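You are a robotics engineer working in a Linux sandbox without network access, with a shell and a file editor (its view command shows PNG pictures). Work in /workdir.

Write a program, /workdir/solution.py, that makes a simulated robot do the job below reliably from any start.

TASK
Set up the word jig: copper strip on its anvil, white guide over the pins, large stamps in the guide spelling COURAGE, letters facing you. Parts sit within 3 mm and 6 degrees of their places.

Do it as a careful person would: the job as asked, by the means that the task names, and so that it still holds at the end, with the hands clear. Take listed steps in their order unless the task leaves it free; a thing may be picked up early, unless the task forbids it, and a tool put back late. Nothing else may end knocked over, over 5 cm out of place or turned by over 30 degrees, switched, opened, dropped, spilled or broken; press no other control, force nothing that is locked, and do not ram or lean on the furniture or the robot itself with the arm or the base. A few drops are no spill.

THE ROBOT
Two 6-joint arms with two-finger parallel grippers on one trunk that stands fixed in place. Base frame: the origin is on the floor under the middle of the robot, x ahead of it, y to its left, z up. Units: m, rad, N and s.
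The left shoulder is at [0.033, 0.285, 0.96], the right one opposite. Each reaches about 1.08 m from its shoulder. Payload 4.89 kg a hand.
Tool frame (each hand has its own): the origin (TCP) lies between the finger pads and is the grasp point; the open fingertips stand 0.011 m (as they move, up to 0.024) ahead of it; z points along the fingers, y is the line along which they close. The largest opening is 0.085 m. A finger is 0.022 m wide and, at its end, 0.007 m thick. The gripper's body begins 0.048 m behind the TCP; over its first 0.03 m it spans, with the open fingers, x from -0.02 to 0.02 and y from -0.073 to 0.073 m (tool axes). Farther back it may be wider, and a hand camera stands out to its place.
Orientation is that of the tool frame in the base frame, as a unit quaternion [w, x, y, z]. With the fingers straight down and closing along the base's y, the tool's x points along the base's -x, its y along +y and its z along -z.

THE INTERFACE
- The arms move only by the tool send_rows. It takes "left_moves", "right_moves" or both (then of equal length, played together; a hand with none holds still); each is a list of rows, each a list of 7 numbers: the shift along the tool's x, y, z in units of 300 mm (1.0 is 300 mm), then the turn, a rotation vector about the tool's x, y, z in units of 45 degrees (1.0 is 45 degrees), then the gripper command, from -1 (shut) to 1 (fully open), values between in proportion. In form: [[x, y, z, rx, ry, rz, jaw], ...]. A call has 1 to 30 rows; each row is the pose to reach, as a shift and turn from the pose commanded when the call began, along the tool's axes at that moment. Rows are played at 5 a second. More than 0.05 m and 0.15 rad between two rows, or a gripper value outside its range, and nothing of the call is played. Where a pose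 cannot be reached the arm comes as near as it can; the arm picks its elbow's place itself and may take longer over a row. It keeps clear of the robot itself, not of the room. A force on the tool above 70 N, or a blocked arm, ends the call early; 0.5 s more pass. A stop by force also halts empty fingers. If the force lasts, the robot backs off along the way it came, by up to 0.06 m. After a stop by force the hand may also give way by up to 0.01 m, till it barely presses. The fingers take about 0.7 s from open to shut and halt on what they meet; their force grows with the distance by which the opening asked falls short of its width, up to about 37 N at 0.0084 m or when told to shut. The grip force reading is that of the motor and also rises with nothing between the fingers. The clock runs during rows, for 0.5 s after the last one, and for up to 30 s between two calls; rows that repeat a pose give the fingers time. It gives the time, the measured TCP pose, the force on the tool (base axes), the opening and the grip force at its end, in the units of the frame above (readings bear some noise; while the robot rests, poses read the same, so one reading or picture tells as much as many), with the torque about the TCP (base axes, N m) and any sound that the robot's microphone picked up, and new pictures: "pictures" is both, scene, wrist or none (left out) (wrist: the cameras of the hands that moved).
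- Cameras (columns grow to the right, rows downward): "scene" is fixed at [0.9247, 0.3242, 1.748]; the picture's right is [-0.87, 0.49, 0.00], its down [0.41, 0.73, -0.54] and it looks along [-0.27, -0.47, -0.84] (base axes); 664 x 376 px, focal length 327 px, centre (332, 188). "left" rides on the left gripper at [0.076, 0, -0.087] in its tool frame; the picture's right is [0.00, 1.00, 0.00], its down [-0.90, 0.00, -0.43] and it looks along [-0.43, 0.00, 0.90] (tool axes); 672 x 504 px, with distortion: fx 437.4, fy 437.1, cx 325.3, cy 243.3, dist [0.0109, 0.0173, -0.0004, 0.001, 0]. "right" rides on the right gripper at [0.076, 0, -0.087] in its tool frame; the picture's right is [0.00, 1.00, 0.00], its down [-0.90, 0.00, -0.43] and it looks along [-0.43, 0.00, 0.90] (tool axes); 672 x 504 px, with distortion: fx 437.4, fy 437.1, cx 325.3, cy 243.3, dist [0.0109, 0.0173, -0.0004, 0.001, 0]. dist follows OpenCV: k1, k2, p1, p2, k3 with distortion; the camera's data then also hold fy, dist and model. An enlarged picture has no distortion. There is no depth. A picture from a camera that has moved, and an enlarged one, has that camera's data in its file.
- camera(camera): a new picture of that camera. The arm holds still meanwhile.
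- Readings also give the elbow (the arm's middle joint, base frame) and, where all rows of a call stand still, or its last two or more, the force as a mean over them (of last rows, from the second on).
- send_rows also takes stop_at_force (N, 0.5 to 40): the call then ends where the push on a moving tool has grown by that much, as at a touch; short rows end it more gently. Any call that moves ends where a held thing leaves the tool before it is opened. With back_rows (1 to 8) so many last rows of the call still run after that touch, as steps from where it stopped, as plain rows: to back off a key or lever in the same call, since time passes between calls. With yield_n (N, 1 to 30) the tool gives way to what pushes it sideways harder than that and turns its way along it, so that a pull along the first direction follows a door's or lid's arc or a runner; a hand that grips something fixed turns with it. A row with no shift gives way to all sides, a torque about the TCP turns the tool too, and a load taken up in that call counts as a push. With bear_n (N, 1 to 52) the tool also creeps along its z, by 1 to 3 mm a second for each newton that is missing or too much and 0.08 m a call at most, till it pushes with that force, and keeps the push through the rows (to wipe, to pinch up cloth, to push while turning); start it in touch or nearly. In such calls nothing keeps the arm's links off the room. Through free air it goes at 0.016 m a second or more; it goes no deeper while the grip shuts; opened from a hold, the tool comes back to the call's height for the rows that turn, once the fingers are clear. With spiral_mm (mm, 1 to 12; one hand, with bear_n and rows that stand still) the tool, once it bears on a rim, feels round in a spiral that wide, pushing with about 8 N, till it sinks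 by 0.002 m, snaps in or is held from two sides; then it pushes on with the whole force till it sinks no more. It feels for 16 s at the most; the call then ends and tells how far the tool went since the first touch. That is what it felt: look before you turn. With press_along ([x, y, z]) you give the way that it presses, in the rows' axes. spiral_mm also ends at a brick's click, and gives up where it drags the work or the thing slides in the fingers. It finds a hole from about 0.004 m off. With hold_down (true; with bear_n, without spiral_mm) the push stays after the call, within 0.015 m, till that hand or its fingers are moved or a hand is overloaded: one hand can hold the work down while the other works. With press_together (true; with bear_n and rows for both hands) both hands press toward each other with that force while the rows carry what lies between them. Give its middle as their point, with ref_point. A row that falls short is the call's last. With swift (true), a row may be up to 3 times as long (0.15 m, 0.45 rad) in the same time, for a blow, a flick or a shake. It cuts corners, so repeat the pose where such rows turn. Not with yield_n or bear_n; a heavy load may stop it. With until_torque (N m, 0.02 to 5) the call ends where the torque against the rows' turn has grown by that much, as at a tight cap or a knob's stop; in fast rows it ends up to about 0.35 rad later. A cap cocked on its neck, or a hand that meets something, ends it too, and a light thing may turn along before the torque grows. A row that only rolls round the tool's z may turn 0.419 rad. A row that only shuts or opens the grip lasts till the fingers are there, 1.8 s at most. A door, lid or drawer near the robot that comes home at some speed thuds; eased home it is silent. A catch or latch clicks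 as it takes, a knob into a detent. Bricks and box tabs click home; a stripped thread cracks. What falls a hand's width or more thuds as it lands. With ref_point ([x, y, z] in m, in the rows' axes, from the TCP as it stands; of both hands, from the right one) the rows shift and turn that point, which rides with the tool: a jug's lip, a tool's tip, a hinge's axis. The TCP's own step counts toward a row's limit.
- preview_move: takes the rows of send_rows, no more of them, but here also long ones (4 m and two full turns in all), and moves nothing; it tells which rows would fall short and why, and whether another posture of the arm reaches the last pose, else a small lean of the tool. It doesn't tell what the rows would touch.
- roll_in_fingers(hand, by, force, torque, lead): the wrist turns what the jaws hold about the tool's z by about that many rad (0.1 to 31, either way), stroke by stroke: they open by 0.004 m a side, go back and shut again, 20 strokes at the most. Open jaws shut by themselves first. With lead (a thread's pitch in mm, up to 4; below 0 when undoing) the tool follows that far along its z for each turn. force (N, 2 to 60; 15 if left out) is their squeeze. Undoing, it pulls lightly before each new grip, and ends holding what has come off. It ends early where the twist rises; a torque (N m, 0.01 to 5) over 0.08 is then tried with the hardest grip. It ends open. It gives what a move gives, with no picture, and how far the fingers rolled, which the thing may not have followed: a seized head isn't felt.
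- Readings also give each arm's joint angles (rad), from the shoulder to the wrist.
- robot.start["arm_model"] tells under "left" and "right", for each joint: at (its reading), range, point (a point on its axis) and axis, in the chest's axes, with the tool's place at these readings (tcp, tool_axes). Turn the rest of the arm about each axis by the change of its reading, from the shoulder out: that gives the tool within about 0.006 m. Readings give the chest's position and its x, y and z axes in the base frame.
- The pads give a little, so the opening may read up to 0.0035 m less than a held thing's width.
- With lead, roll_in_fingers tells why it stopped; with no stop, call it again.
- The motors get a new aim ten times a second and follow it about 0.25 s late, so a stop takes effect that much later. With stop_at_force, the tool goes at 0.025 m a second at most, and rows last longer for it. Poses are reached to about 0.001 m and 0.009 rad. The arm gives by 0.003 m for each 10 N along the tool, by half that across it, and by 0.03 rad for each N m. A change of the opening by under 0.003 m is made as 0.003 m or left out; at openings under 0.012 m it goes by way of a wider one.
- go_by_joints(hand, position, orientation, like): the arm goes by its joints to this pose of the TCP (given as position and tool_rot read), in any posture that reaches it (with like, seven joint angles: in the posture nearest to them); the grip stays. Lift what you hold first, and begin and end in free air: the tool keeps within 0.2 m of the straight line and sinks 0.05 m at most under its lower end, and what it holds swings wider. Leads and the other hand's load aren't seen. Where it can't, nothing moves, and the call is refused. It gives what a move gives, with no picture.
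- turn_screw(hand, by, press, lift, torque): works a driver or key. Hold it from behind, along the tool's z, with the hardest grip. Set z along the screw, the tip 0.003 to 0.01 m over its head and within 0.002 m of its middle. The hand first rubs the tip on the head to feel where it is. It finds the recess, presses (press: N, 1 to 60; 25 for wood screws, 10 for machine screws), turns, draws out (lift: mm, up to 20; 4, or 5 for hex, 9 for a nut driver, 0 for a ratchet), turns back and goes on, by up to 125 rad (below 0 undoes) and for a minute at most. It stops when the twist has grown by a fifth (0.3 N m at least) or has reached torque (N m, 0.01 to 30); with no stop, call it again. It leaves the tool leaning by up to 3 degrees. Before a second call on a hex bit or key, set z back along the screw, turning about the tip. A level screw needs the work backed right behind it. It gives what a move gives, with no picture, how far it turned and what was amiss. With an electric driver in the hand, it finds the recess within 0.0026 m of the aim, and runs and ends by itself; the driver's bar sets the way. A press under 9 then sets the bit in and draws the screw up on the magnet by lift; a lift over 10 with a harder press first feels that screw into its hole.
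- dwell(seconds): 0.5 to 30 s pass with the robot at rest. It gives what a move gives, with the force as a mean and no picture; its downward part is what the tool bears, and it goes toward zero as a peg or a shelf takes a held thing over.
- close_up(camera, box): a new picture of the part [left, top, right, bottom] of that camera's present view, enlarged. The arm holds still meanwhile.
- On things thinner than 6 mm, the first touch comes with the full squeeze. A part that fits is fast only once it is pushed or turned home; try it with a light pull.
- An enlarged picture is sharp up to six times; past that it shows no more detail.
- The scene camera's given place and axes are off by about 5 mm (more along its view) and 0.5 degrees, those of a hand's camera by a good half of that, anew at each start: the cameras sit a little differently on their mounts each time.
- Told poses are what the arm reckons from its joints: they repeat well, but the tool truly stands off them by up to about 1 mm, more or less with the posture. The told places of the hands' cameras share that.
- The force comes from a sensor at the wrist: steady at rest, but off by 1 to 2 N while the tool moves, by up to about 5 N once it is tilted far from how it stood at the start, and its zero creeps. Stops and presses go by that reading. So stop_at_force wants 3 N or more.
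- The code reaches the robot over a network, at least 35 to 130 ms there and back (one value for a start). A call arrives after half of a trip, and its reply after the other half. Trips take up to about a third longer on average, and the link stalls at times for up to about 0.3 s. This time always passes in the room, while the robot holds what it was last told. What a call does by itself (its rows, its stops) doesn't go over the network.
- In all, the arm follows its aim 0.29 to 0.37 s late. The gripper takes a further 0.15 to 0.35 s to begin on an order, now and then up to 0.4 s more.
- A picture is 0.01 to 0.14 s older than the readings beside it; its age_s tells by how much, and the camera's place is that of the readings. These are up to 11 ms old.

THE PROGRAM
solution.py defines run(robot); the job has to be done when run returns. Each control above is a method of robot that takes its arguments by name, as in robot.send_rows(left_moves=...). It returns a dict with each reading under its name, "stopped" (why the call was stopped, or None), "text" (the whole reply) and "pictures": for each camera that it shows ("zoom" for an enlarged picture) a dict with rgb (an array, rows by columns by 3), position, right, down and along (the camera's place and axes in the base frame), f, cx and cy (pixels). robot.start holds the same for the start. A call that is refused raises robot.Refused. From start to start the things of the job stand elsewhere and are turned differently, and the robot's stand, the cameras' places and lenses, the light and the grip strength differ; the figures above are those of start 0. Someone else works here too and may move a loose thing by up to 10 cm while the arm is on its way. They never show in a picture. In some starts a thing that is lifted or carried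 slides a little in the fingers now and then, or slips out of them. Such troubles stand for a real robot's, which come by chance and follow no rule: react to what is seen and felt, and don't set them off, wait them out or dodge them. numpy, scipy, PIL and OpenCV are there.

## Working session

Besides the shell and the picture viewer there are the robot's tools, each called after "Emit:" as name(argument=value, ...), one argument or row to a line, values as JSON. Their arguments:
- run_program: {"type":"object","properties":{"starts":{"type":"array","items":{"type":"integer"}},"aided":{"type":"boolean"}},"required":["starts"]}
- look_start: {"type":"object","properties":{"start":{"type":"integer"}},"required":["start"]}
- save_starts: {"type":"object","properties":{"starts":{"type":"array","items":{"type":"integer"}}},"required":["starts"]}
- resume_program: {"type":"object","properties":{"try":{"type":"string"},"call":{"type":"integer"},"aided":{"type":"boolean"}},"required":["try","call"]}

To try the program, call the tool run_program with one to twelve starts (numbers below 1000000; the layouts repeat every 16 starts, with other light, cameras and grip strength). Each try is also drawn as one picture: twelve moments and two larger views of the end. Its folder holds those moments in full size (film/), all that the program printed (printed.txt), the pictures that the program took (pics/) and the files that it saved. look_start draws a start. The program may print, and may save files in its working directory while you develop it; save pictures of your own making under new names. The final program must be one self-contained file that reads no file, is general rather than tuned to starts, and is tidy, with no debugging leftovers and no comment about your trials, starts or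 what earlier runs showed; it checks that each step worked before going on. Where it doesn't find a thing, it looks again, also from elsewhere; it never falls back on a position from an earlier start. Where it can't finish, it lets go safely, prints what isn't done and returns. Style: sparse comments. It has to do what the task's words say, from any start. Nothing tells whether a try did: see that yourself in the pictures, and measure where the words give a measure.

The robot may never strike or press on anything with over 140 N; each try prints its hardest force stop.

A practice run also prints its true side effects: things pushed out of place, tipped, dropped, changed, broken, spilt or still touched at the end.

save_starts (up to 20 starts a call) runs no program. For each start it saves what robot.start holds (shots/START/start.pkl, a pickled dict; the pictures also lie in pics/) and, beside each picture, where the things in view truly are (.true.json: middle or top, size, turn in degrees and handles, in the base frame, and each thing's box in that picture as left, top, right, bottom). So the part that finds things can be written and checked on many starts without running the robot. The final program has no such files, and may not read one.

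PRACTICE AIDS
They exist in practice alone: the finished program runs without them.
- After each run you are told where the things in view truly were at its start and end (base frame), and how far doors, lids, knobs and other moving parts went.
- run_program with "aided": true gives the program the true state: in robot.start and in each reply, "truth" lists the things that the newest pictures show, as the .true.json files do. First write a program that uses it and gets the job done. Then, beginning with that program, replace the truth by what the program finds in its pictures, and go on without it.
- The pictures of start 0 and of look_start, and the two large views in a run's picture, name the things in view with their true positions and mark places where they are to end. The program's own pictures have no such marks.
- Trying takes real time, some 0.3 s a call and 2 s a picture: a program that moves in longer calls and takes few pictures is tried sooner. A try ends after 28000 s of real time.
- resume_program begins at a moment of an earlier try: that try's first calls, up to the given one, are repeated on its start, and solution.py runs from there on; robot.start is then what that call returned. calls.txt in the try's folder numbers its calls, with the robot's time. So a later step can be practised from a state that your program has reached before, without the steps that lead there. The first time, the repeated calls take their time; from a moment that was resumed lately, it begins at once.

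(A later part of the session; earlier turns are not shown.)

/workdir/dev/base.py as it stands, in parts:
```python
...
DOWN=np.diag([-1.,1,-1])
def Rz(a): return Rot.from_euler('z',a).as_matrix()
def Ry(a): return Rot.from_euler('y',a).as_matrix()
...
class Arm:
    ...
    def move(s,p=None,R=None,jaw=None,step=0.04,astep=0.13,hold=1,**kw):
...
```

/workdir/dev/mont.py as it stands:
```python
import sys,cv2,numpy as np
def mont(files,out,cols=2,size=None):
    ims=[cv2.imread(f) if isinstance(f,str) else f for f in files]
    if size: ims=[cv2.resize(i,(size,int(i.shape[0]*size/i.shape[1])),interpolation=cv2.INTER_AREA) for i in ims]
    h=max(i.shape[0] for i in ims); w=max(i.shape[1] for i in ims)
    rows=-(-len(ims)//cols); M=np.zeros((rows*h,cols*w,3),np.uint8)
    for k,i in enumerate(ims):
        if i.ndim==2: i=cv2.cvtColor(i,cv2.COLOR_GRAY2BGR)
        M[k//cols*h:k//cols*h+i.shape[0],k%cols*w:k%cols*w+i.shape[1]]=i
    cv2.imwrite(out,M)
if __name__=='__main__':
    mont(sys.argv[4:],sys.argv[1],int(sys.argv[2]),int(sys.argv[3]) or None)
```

View /workdir/tmp/a.png

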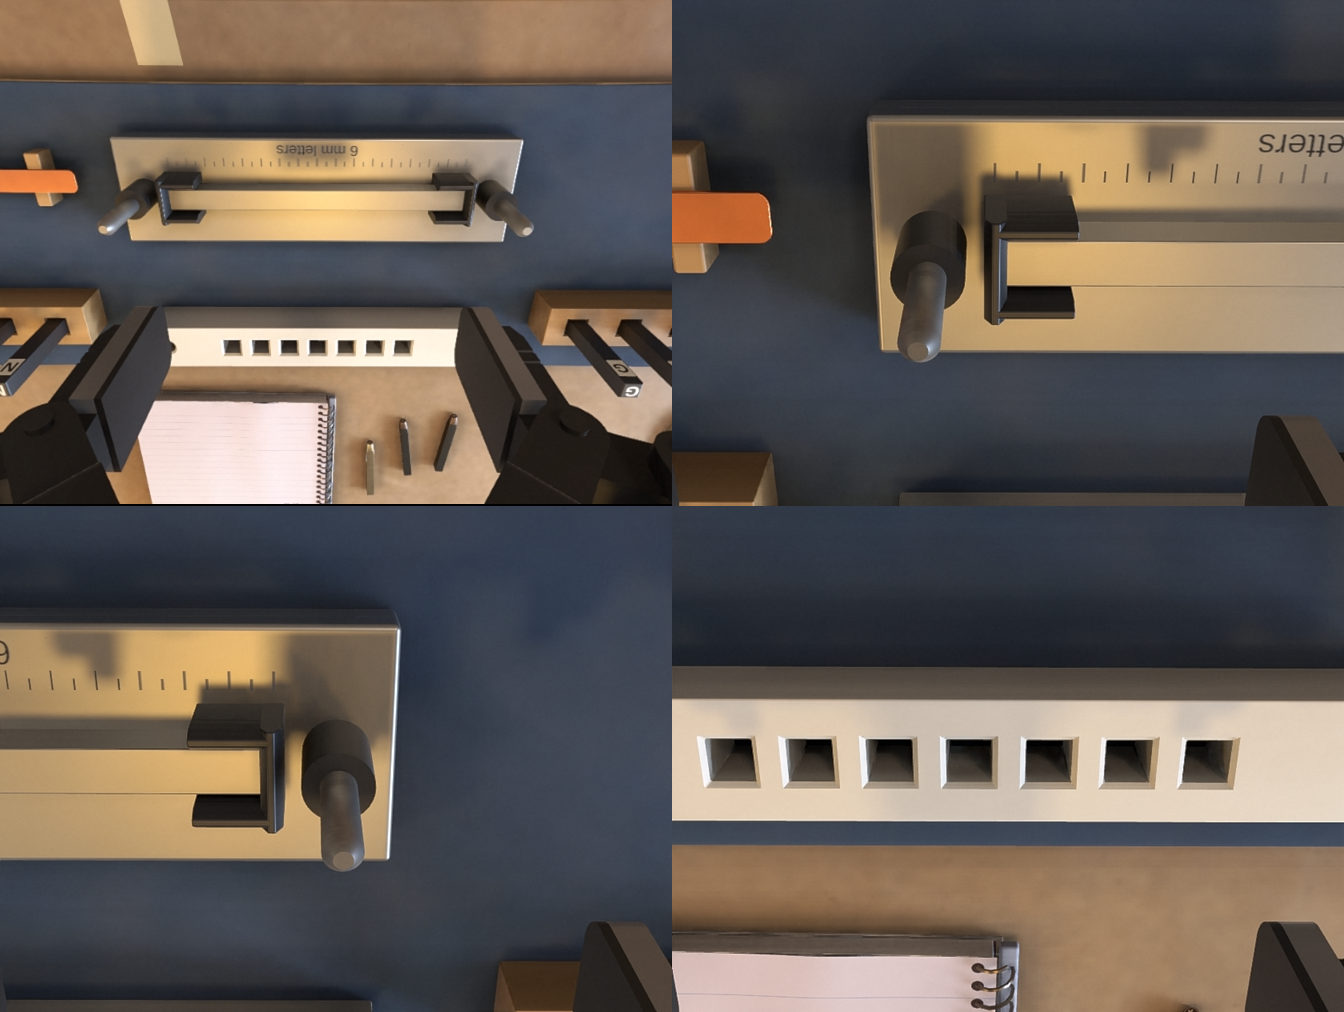

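View /workdir/tmp/b.png

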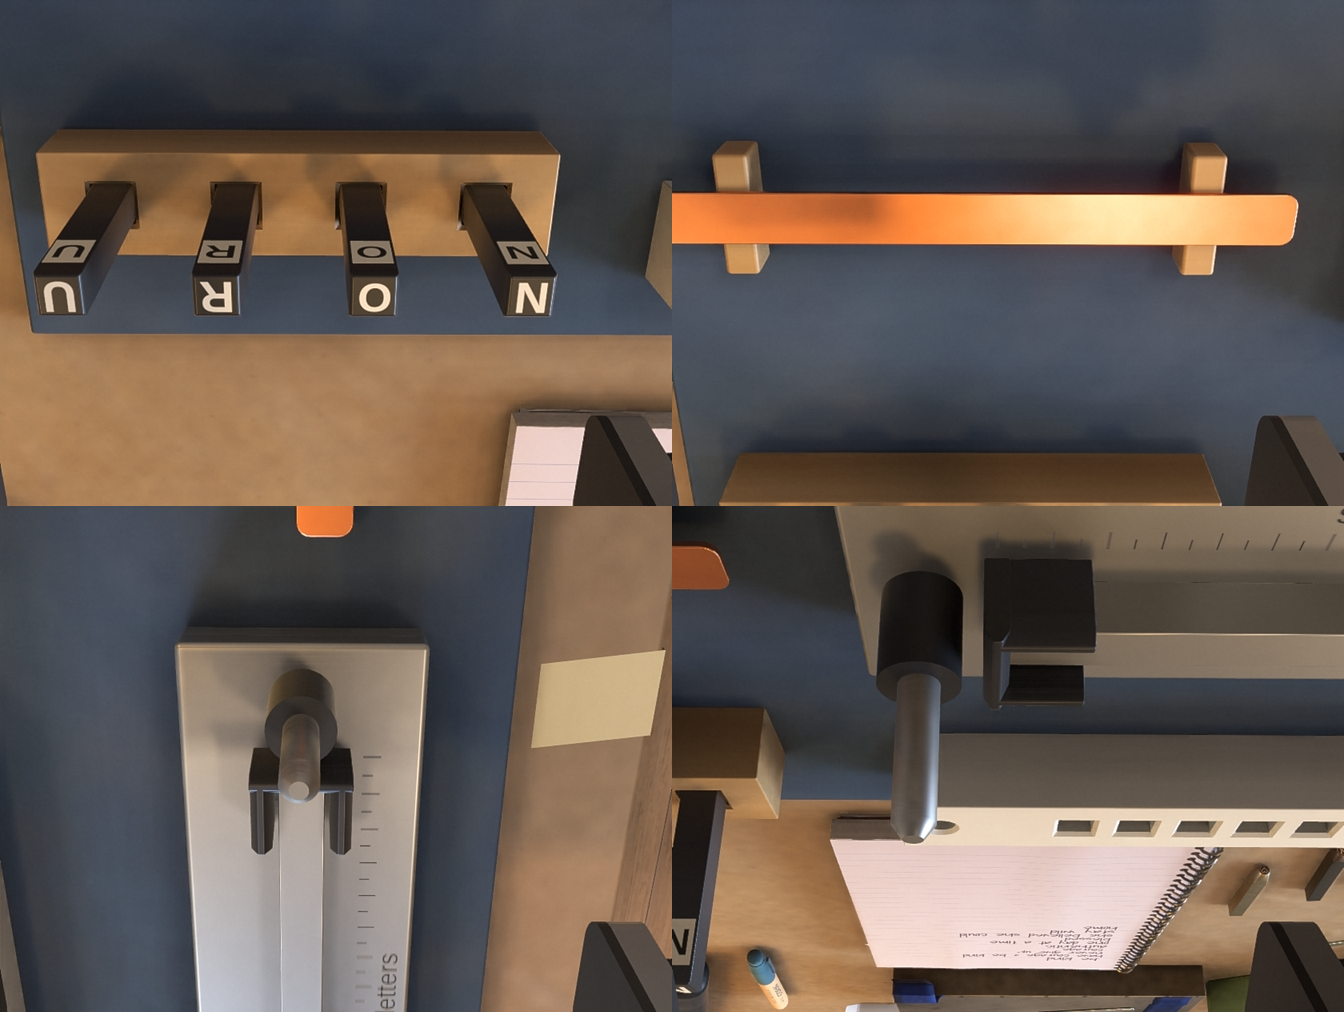

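```bash
cd /workdir; cat > dev/meas1.py <<'EOF'
import pickle,numpy as np,cv2,sys
from scipy.spatial.transform import Rotation as Rot
from scipy.optimize import least_squares
out=pickle.load(open('runs/003_start8/out.pkl','rb'))
V=[]
for r in out:
    if 'right_position' in r and 'right' in r['pictures']:
        q=r['right_tool_rot']; R=Rot.from_quat([q[1],q[2],q[3],q[0]]).as_matrix(); p=np.array(r['right_position'])
        c=r['pictures']['right']
        C=np.array([c['right'],c['down'],c['along']]).T
        print(np.round(R.T@(np.array(c['position'])-p),4), np.round((R.T@C).T.ravel(),4))
    else: print(r.keys())
print(out[1]['text'])
EOF
python3 dev/meas1.py; cat runs/003_start8/pics/003_zoom.json
```

```text
[ 0.076  -0.0003 -0.0854] [ 1.000e-04  1.000e+00 -2.000e-04 -9.031e-01  1.000e-04 -4.293e-01
 -4.293e-01  2.000e-04  9.031e-01]
dict_keys(['stopped', 'text', '2.00 times; it has an f, cx and cy of its own', 'truth', 'pictures'])
[ 0.0757 -0.0006 -0.0855] [-6.000e-04  1.000e+00 -5.000e-04 -9.031e-01 -7.000e-04 -4.294e-01
 -4.294e-01  3.000e-04  9.031e-01]
dict_keys(['stopped', 'text', '2.00 times; it has an f, cx and cy of its own', 'truth', 'pictures'])
[ 0.0757 -0.0003 -0.0854] [-3.000e-04  1.000e+00  0.000e+00 -9.031e-01 -2.000e-04 -4.294e-01
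 -4.294e-01 -2.000e-04  9.031e-01]
dict_keys(['stopped', 'text', '2.00 times; it has an f, cx and cy of its own', 'truth', 'pictures'])
[ 0.0758 -0.0006 -0.0856] [-2.000e-04  1.000e+00 -4.000e-04 -9.032e-01 -3.000e-04 -4.292e-01
 -4.292e-01  3.000e-04  9.032e-01]
dict_keys(['stopped', 'text', '2.00 times; it has an f, cx and cy of its own', 'truth', 'pictures'])
[ 0.076  -0.0002 -0.0856] [ 0.000e+00  1.000e+00 -5.000e-04 -9.029e-01 -3.000e-04 -4.299e-01
 -4.299e-01  5.000e-04  9.029e-01]
dict_keys(['stopped', 'text', '2.00 times; it has an f, cx and cy of its own', 'truth', 'pictures'])
[ 0.0757 -0.0006 -0.0854] [-4.000e-04  1.000e+00 -4.000e-04 -9.030e-01 -6.000e-04 -4.298e-01
 -4.298e-01  2.000e-04  9.030e-01]
dict_keys(['stopped', 'text', '2.00 times; it has an f, cx and cy of its own', 'truth', 'pictures'])
[ 0.0758 -0.0003 -0.0853] [-3.000e-04  1.000e+00 -1.600e-03 -9.024e-01 -1.000e-03 -4.309e-01
 -4.309e-01  1.400e-03  9.024e-01]
dict_keys(['stopped', 'text', '2.00 times; it has an f, cx and cy of its own', 'truth', 'pictures'])
[ 0.076  -0.0006 -0.0855] [ 1.000e-04  1.000e+00  3.000e-04 -9.036e-01  2.000e-04 -4.284e-01
 -4.285e-01 -3.000e-04  9.036e-01]
dict_keys(['stopped', 'text', '2.00 times; it has an f, cx and cy of its own', 'truth', 'pictures'])
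[ 0.0762 -0.0003 -0.0854] [-1.100e-03  1.000e+00 -1.300e-03 -9.032e-01 -1.600e-03 -4.293e-01
 -4.293e-01  7.000e-04  9.032e-01]
dict_keys(['stopped', 'text', '2.00 times; it has an f, cx and cy of its own', 'truth', 'pictures'])
[ 0.0759 -0.0002 -0.0853] [-3.000e-04  1.000e+00  2.000e-04 -9.030e-01 -2.000e-04 -4.298e-01
 -4.298e-01 -3.000e-04  9.030e-01]
dict_keys(['stopped', 'text', '2.00 times; it has an f, cx and cy of its own', 'truth', 'pictures'])
2.00 times; it has an f, cx and cy of its own
{"position": [0.6193, 0.0499, 1.045], "right": [-0.0001, 1.0, 0.0023], "down": [0.9032, -0.0008, 0.4293], "along": [0.4293, 0.0021, -0.9031], "f": 876.8, "cx": 314.9, "cy": 287.2, "age_s": 0.052}
```

```bash
cd /workdir; python3 -c "
import pickle,numpy as np
from scipy.spatial.transform import Rotation as Rot
for s in range(16):
    r=pickle.load(open(f'shots/{s}/start.pkl','rb'))
    for h in ['left','right']:
        q=r[h+'_tool_rot']; R=Rot.from_quat([q[1],q[2],q[3],q[0]]).as_matrix(); p=np.array(r[h+'_position'])
        c=r['pictures'][h]
        C=np.array([c['right'],c['down'],c['along']]).T
        print(s,h,np.round(R.T@(np.array(c['position'])-p),4), np.round((R.T@C)[:,2],4),c['f'],c['fy'],c['cx'],c['cy'],c['dist'],c['rgb'].shape)
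"
```

```text
0 left [ 0.0761 -0.0005 -0.086 ] [-0.4309  0.0011  0.9023] 437.4 437.1 325.3 243.3 [ 0.0109  0.0173 -0.0004  0.001   0.    ] (504, 672, 3)
0 right [ 0.0761 -0.0005 -0.086 ] [-0.4306  0.0011  0.9026] 437.4 437.1 325.3 243.3 [ 0.0109  0.0173 -0.0004  0.001   0.    ] (504, 672, 3)
1 left [ 0.0758 -0.0005 -0.0863] [-4.318e-01 -3.000e-04  9.020e-01] 437.4 437.1 325.3 243.3 [ 0.0109  0.0173 -0.0004  0.001   0.    ] (504, 672, 3)
1 right [ 0.0762 -0.0003 -0.0859] [-4.311e-01 -9.000e-04  9.023e-01] 437.4 437.1 325.3 243.3 [ 0.0109  0.0173 -0.0004  0.001   0.    ] (504, 672, 3)
2 left [ 0.0757 -0.0006 -0.0863] [-4.300e-01 -4.000e-04  9.028e-01] 437.4 437.1 325.3 243.3 [ 0.0109  0.0173 -0.0004  0.001   0.    ] (504, 672, 3)
2 right [ 0.0763 -0.0006 -0.0859] [-4.303e-01  7.000e-04  9.027e-01] 437.4 437.1 325.3 243.3 [ 0.0109  0.0173 -0.0004  0.001   0.    ] (504, 672, 3)
3 left [ 0.0757 -0.0002 -0.0861] [-4.310e-01  3.000e-04  9.024e-01] 437.4 437.1 325.3 243.3 [ 0.0109  0.0173 -0.0004  0.001   0.    ] (504, 672, 3)
3 right [ 0.0762 -0.0005 -0.086 ] [-4.314e-01  1.000e-04  9.021e-01] 437.4 437.1 325.3 243.3 [ 0.0109  0.0173 -0.0004  0.001   0.    ] (504, 672, 3)
4 left [ 0.0757 -0.0003 -0.0866] [-4.303e-01 -3.000e-04  9.026e-01] 437.4 437.1 325.3 243.3 [ 0.0109  0.0173 -0.0004  0.001   0.    ] (504, 672, 3)
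4 right [ 0.0758 -0.0007 -0.0859] [-4.303e-01  6.000e-04  9.026e-01] 437.4 437.1 325.3 243.3 [ 0.0109  0.0173 -0.0004  0.001   0.    ] (504, 672, 3)
5 left [ 0.076  -0.0005 -0.0865] [-4.307e-01 -3.000e-04  9.025e-01] 437.4 437.1 325.3 243.3 [ 0.0109  0.0173 -0.0004  0.001   0.    ] (504, 672, 3)
5 right [ 0.076  -0.0006 -0.0858] [-0.4304 -0.0017  0.9026] 437.4 437.1 325.3 243.3 [ 0.0109  0.0173 -0.0004  0.001   0.    ] (504, 672, 3)
6 left [ 0.0757 -0.0006 -0.0865] [-4.307e-01 -3.000e-04  9.025e-01] 437.4 437.1 325.3 243.3 [ 0.0109  0.0173 -0.0004  0.001   0.    ] (504, 672, 3)
6 right [ 0.076  -0.0004 -0.0859] [-0.4319  0.0012  0.9019] 437.4 437.1 325.3 243.3 [ 0.0109  0.0173 -0.0004  0.001   0.    ] (504, 672, 3)
7 left [ 0.0761 -0.0006 -0.0864] [-4.307e-01  1.000e-04  9.025e-01] 437.4 437.1 325.3 243.3 [ 0.0109  0.0173 -0.0004  0.001   0.    ] (504, 672, 3)
7 right [ 0.076  -0.0006 -0.086 ] [-4.309e-01  5.000e-04  9.024e-01] 437.4 437.1 325.3 243.3 [ 0.0109  0.0173 -0.0004  0.001   0.    ] (504, 672, 3)
8 left [ 0.0758 -0.0004 -0.0861] [-4.286e-01 -1.000e-04  9.035e-01] 437.4 437.1 325.3 243.3 [ 0.0109  0.0173 -0.0004  0.001   0.    ] (504, 672, 3)
8 right [ 0.0758 -0.0004 -0.0853] [-4.296e-01 -1.000e-04  9.030e-01] 437.4 437.1 325.3 243.3 [ 0.0109  0.0173 -0.0004  0.001   0.    ] (504, 672, 3)
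9 left [ 0.0758 -0.0007 -0.0864] [-4.301e-01 -6.000e-04  9.028e-01] 437.4 437.1 325.3 243.3 [ 0.0109  0.0173 -0.0004  0.001   0.    ] (504, 672, 3)
9 right [ 0.0763 -0.0002 -0.086 ] [-0.4298 -0.0016  0.903 ] 437.4 437.1 325.3 243.3 [ 0.0109  0.0173 -0.0004  0.001   0.    ] (504, 672, 3)
10 left [ 0.0758 -0.0006 -0.0862] [-4.293e-01 -4.000e-04  9.031e-01] 437.4 437.1 325.3 243.3 [ 0.0109  0.0173 -0.0004  0.001   0.    ] (504, 672, 3)
10 right [ 0.076  -0.0006 -0.0861] [-4.299e-01 -8.000e-04  9.028e-01] 437.4 437.1 325.3 243.3 [ 0.0109  0.0173 -0.0004  0.001   0.    ] (504, 672, 3)
11 left [ 0.0759 -0.0006 -0.0862] [-0.4316 -0.0017  0.9021] 437.4 437.1 325.3 243.3 [ 0.0109  0.0173 -0.0004  0.001   0.    ] (504, 672, 3)
11 right [ 0.0762 -0.0005 -0.086 ] [-0.4319 -0.0011  0.9019] 437.4 437.1 325.3 243.3 [ 0.0109  0.0173 -0.0004  0.001   0.    ] (504, 672, 3)
12 left [ 0.0759 -0.0006 -0.0863] [-4.307e-01 -4.000e-04  9.024e-01] 437.4 437.1 325.3 243.3 [ 0.0109  0.0173 -0.0004  0.001   0.    ] (504, 672, 3)
12 right [ 0.0764 -0.0002 -0.0861] [-4.311e-01  8.000e-04  9.022e-01] 437.4 437.1 325.3 243.3 [ 0.0109  0.0173 -0.0004  0.001   0.    ] (504, 672, 3)
13 left [ 0.0758 -0.0004 -0.0863] [-0.4302  0.0011  0.9028] 437.4 437.1 325.3 243.3 [ 0.0109  0.0173 -0.0004  0.001   0.    ] (504, 672, 3)
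13 right [ 0.0763 -0.0004 -0.086 ] [-4.302e-01  3.000e-04  9.028e-01] 437.4 437.1 325.3 243.3 [ 0.0109  0.0173 -0.0004  0.001   0.    ] (504, 672, 3)
14 left [ 0.0759 -0.0004 -0.0863] [-0.4299  0.0011  0.9029] 437.4 437.1 325.3 243.3 [ 0.0109  0.0173 -0.0004  0.001   0.    ] (504, 672, 3)
14 right [ 0.0763 -0.0006 -0.086 ] [-0.4299  0.0022  0.9028] 437.4 437.1 325.3 243.3 [ 0.0109  0.0173 -0.0004  0.001   0.    ] (504, 672, 3)
15 left [ 0.0762 -0.0006 -0.0863] [-4.312e-01  3.000e-04  9.023e-01] 437.4 437.1 325.3 243.3 [ 0.0109  0.0173 -0.0004  0.001   0.    ] (504, 672, 3)
15 right [ 0.076  -0.0003 -0.0861] [-4.295e-01  6.000e-04  9.031e-01] 437.4 437.1 325.3 243.3 [ 0.0109  0.0173 -0.0004  0.001   0.    ] (504, 672, 3)
```

```bash
cd /workdir; python3 -c "
import pickle,numpy as np,cv2
import sys; sys.path.insert(0,'dev')
from mont import mont
ims=[]
for s in range(8):
    r=pickle.load(open(f'shots/{s}/start.pkl','rb'))
    for h in ['left','right']:
        im=r['pictures'][h]['rgb'][290:504,:,::-1].copy()
        im=(255*(im/255.)**0.6).astype(np.uint8)
        cv2.line(im,(0,30),(672,30),(0,255,0),1); cv2.line(im,(170,0),(170,200),(0,255,0),1); cv2.line(im,(480,0),(480,200),(0,255,0),1)
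        ims.append(im)
mont(ims[:12],'tmp/a.png',2)
"
```

```text
(no output)
```

View /workdir/tmp/a.png

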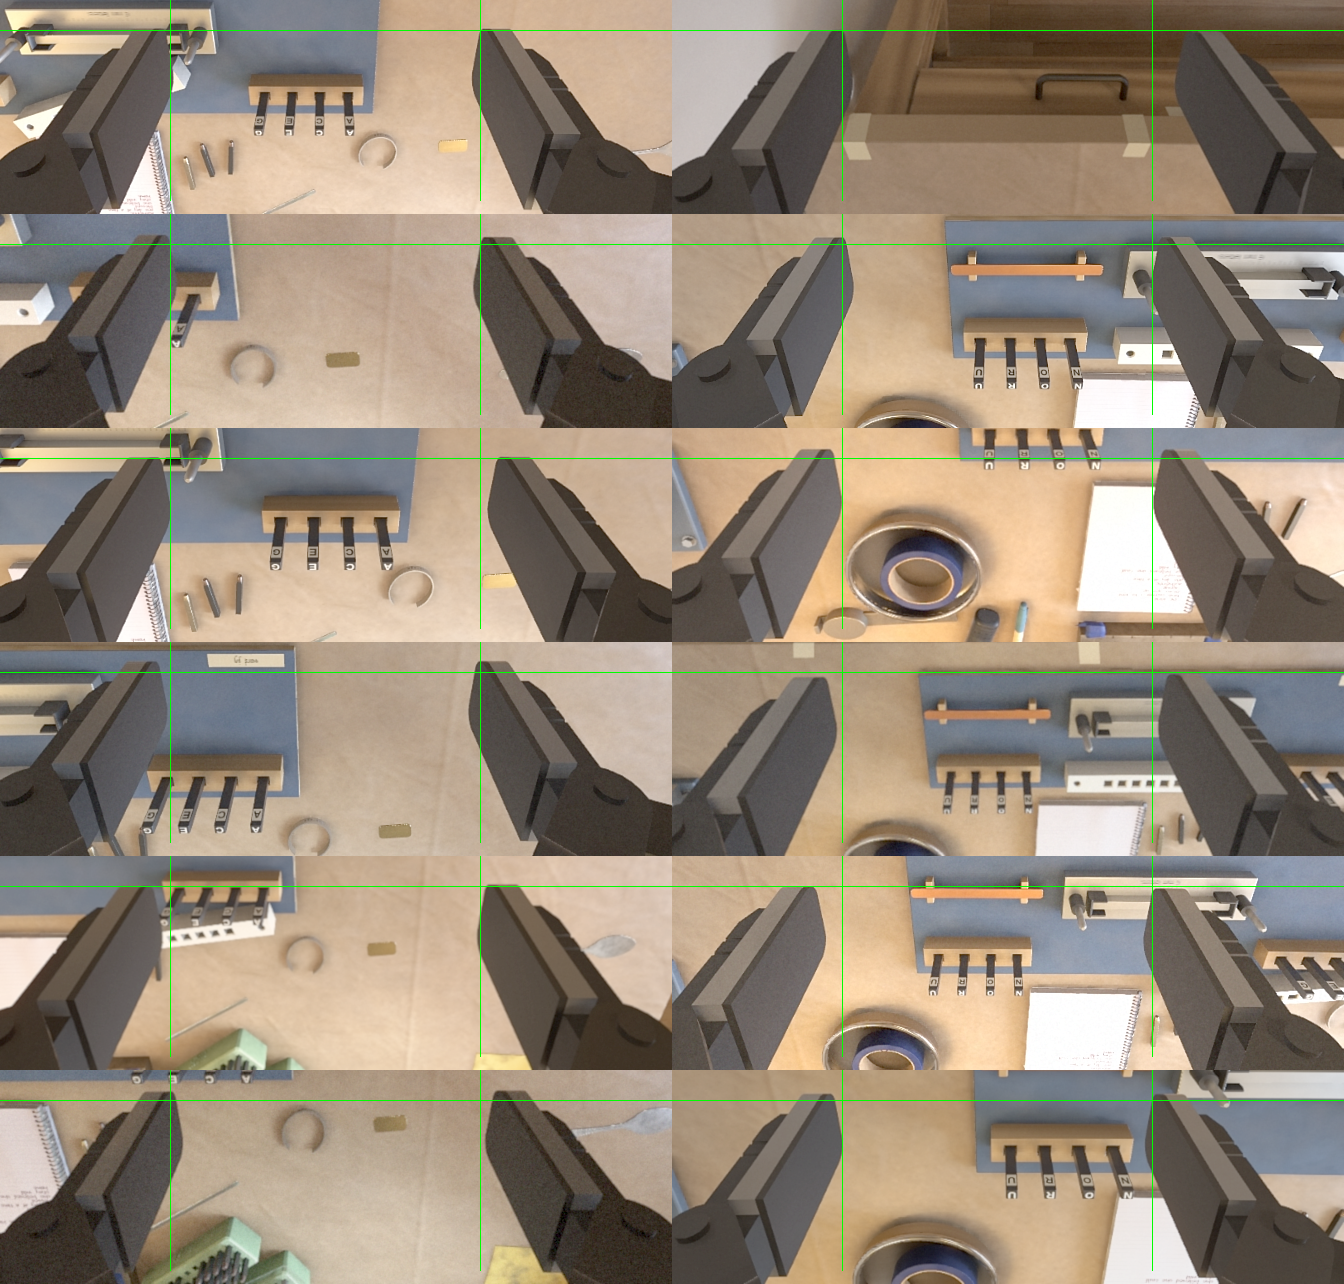

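```bash
cd /workdir; cat dev/base.py > solution.py; cat >> solution.py <<'EOF'
def run(robot):
    J=np.array([0.695,0.05,0.842])
    a=Arm(robot,'right'); l=Arm(robot,'left')
    l.move([0.45,0.45,1.15])
    out=[]
    def shot(target,R,dist=0.16,zooms=(),jaw=None):
        # put the optical axis through the target
        ax=R@np.array([-0.43,0,0.903]); cam=np.array(target)-dist*ax
        p=cam-R@np.array([0.076,0,-0.086])
        hi=max(0.97,p[2])
        a.move([a.p[0],a.p[1],max(a.p[2],0.95)])
        a.move([p[0],p[1],max(p[2],0.95)],R)
        r=a.move(p,R,pictures='wrist',hold=3,jaw=jaw)
        if 'reach' in r['text']: print('REACH',target)
        r['zooms']=[robot.close_up(camera='right',box=b)['pictures']['zoom'] for b in zooms]
        out.append(r)
    Z=[[213,159,437,327]]
    e=[J[0],J[1]-0.08,0.845]
    for R in [DOWN,Rz(np.pi/2)@DOWN,Rz(-np.pi/2)@DOWN,Rz(2.7)@DOWN,Ry(-0.8)@DOWN,Rz(np.pi/2)@Ry(-0.7)@DOWN,Rz(-np.pi/2)@Ry(-0.45)@DOWN]:
        shot(e,R,0.2,Z)
    g=[J[0]+0.1,J[1]-0.07,0.833]
    for R in [DOWN,Rz(np.pi/2)@DOWN,Rz(-np.pi/2)@DOWN,Ry(-0.5)@DOWN]:
        shot(g,R,0.19,Z)
    s=[J[0]+0.085,J[1]-0.208,0.865]
    for R in [DOWN,Rz(np.pi/2)@DOWN,Rz(-np.pi/2)@DOWN,Ry(-0.7)@DOWN]:
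        shot(s,R,0.2,Z)
    t=[J[0]-0.005,J[1]-0.16,0.823]
    for R in [DOWN,Rz(np.pi/2)@DOWN,Ry(-0.7)@DOWN]:
        shot(t,R,0.2,Z)
    F=[[20,300,292,504],[360,300,632,504]]
    shot([0.75,-0.45,0.8],DOWN,0.25,F)
    F=[[190,290,475,504]]
    for jaw in (0.0,-0.5,-0.75,-1.0):
        r=a.move(jaw=jaw,hold=6,pictures='wrist'); r['zooms']=[robot.close_up(camera='right',box=b)['pictures']['zoom'] for b in F]; out.append(r)
        print(jaw,r['right_gripper_width'],r['right_finger_force'])
    pickle.dump(out,open('out.pkl','wb'))
EOF
```

```text
(no output)
```

Emit:
run_program(
  starts=[8],
)

```text
start 8: the program ran to its end; ended at 127 s after 86 calls; force stops 0; side effects: none; picture: runs/004_start8/film.png
truly, at the start (base frame, m): copper strip middle [0.69, -0.158, 0.822], turned -90.0 degrees; stamp guide middle [0.795, 0.05, 0.821], turned -90.0 degrees; large letter stamp middle [0.78, 0.274, 0.846], turned -90.0 degrees; large letter stamp middle [0.78, -0.142, 0.846], turned -90.0 degrees; large letter stamp middle [0.78, -0.206, 0.846], turned -90.0 degrees; large letter stamp middle [0.78, -0.174, 0.846], turned -90.0 degrees; large letter stamp middle [0.78, 0.306, 0.846], turned -90.0 degrees; large letter stamp middle [0.78, 0.21, 0.846], turned -90.0 degrees; large letter stamp middle [0.78, 0.242, 0.846], turned -90.0 degrees; spare letter stamp middle [0.78, -0.11, 0.846], turned -90.0 degrees; word jig middle [0.695, 0.05, 0.842], turned -90.0 degrees; blue work board middle [0.735, 0.05, 0.815], turned -90.0 degrees; finished cuff bracelet middle [0.902, 0.35, 0.803], turned -10.0 degrees; brass key tag middle [0.895, 0.45, 0.801], turned -85.0 degrees
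truly, at the end (base frame, m): copper strip middle [0.69, -0.158, 0.822], turned -90.0 degrees; stamp guide middle [0.795, 0.05, 0.821], turned -90.0 degrees; large letter stamp middle [0.78, 0.274, 0.846], turned -90.0 degrees; large letter stamp middle [0.78, -0.142, 0.846], turned -90.0 degrees; large letter stamp middle [0.78, -0.206, 0.846], turned -90.0 degrees; large letter stamp middle [0.78, -0.174, 0.846], turned -90.0 degrees; large letter stamp middle [0.78, 0.306, 0.846], turned -90.0 degrees; large letter stamp middle [0.78, 0.21, 0.846], turned -90.0 degrees; large letter stamp middle [0.78, 0.242, 0.846], turned -90.0 degrees; word jig middle [0.695, 0.05, 0.842], turned -90.0 degrees; spare letter stamp middle [0.78, -0.11, 0.846], turned -90.0 degrees; blue work board middle [0.735, 0.05, 0.815], turned -90.0 degrees; silverware drawer middle [0.805, 0.05, 0.674], slid to 0.0 (shut 0.0, open 0.33); tool drawer middle [0.805, -0.415, 0.674], slid to 0.0 (shut 0.0, open 0.33)
truly, parts that move: silverware drawer slides from 0 (shut) to 330 (open) mm: 0 at the start, 0 to 0 on the way, 0 at the end; tool drawer slides from 0 (shut) to 330 (open) mm: 0 at the start, 0 to 0 on the way, 0 at the end
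0.0 0.0428 0.1
-0.5 0.0207 0.1
-0.75 0.0109 0.1
-1.0 0.0 30.3
```

```bash
cd /workdir; cat > dev/ba.py <<'EOF'
import pickle,numpy as np,cv2,sys
sys.path.insert(0,'dev')
from mont import mont
from scipy.spatial.transform import Rotation as Rot
from scipy.optimize import least_squares
out=pickle.load(open('runs/004_start8/out.pkl','rb'))
Z=[r['zooms'][0] for r in out]
def ann(z,i):
    im=z['rgb'][...,::-1].copy(); im=(255*(im/255.)**0.7).astype(np.uint8)
    cv2.putText(im,str(i),(5,25),0,0.8,(0,255,0),2); return im
if __name__=='__main__':
    mont([ann(Z[i],i) for i in range(0,7)],'tmp/a.png',2)
    mont([ann(Z[i],i) for i in range(7,15)],'tmp/b.png',2)
    mont([ann(z,18) for z in out[18]['zooms']]+[ann(Z[i],i) for i in range(19,23)],'tmp/c.png',2)
EOF
python3 dev/ba.py
```

```text
(no output)
```

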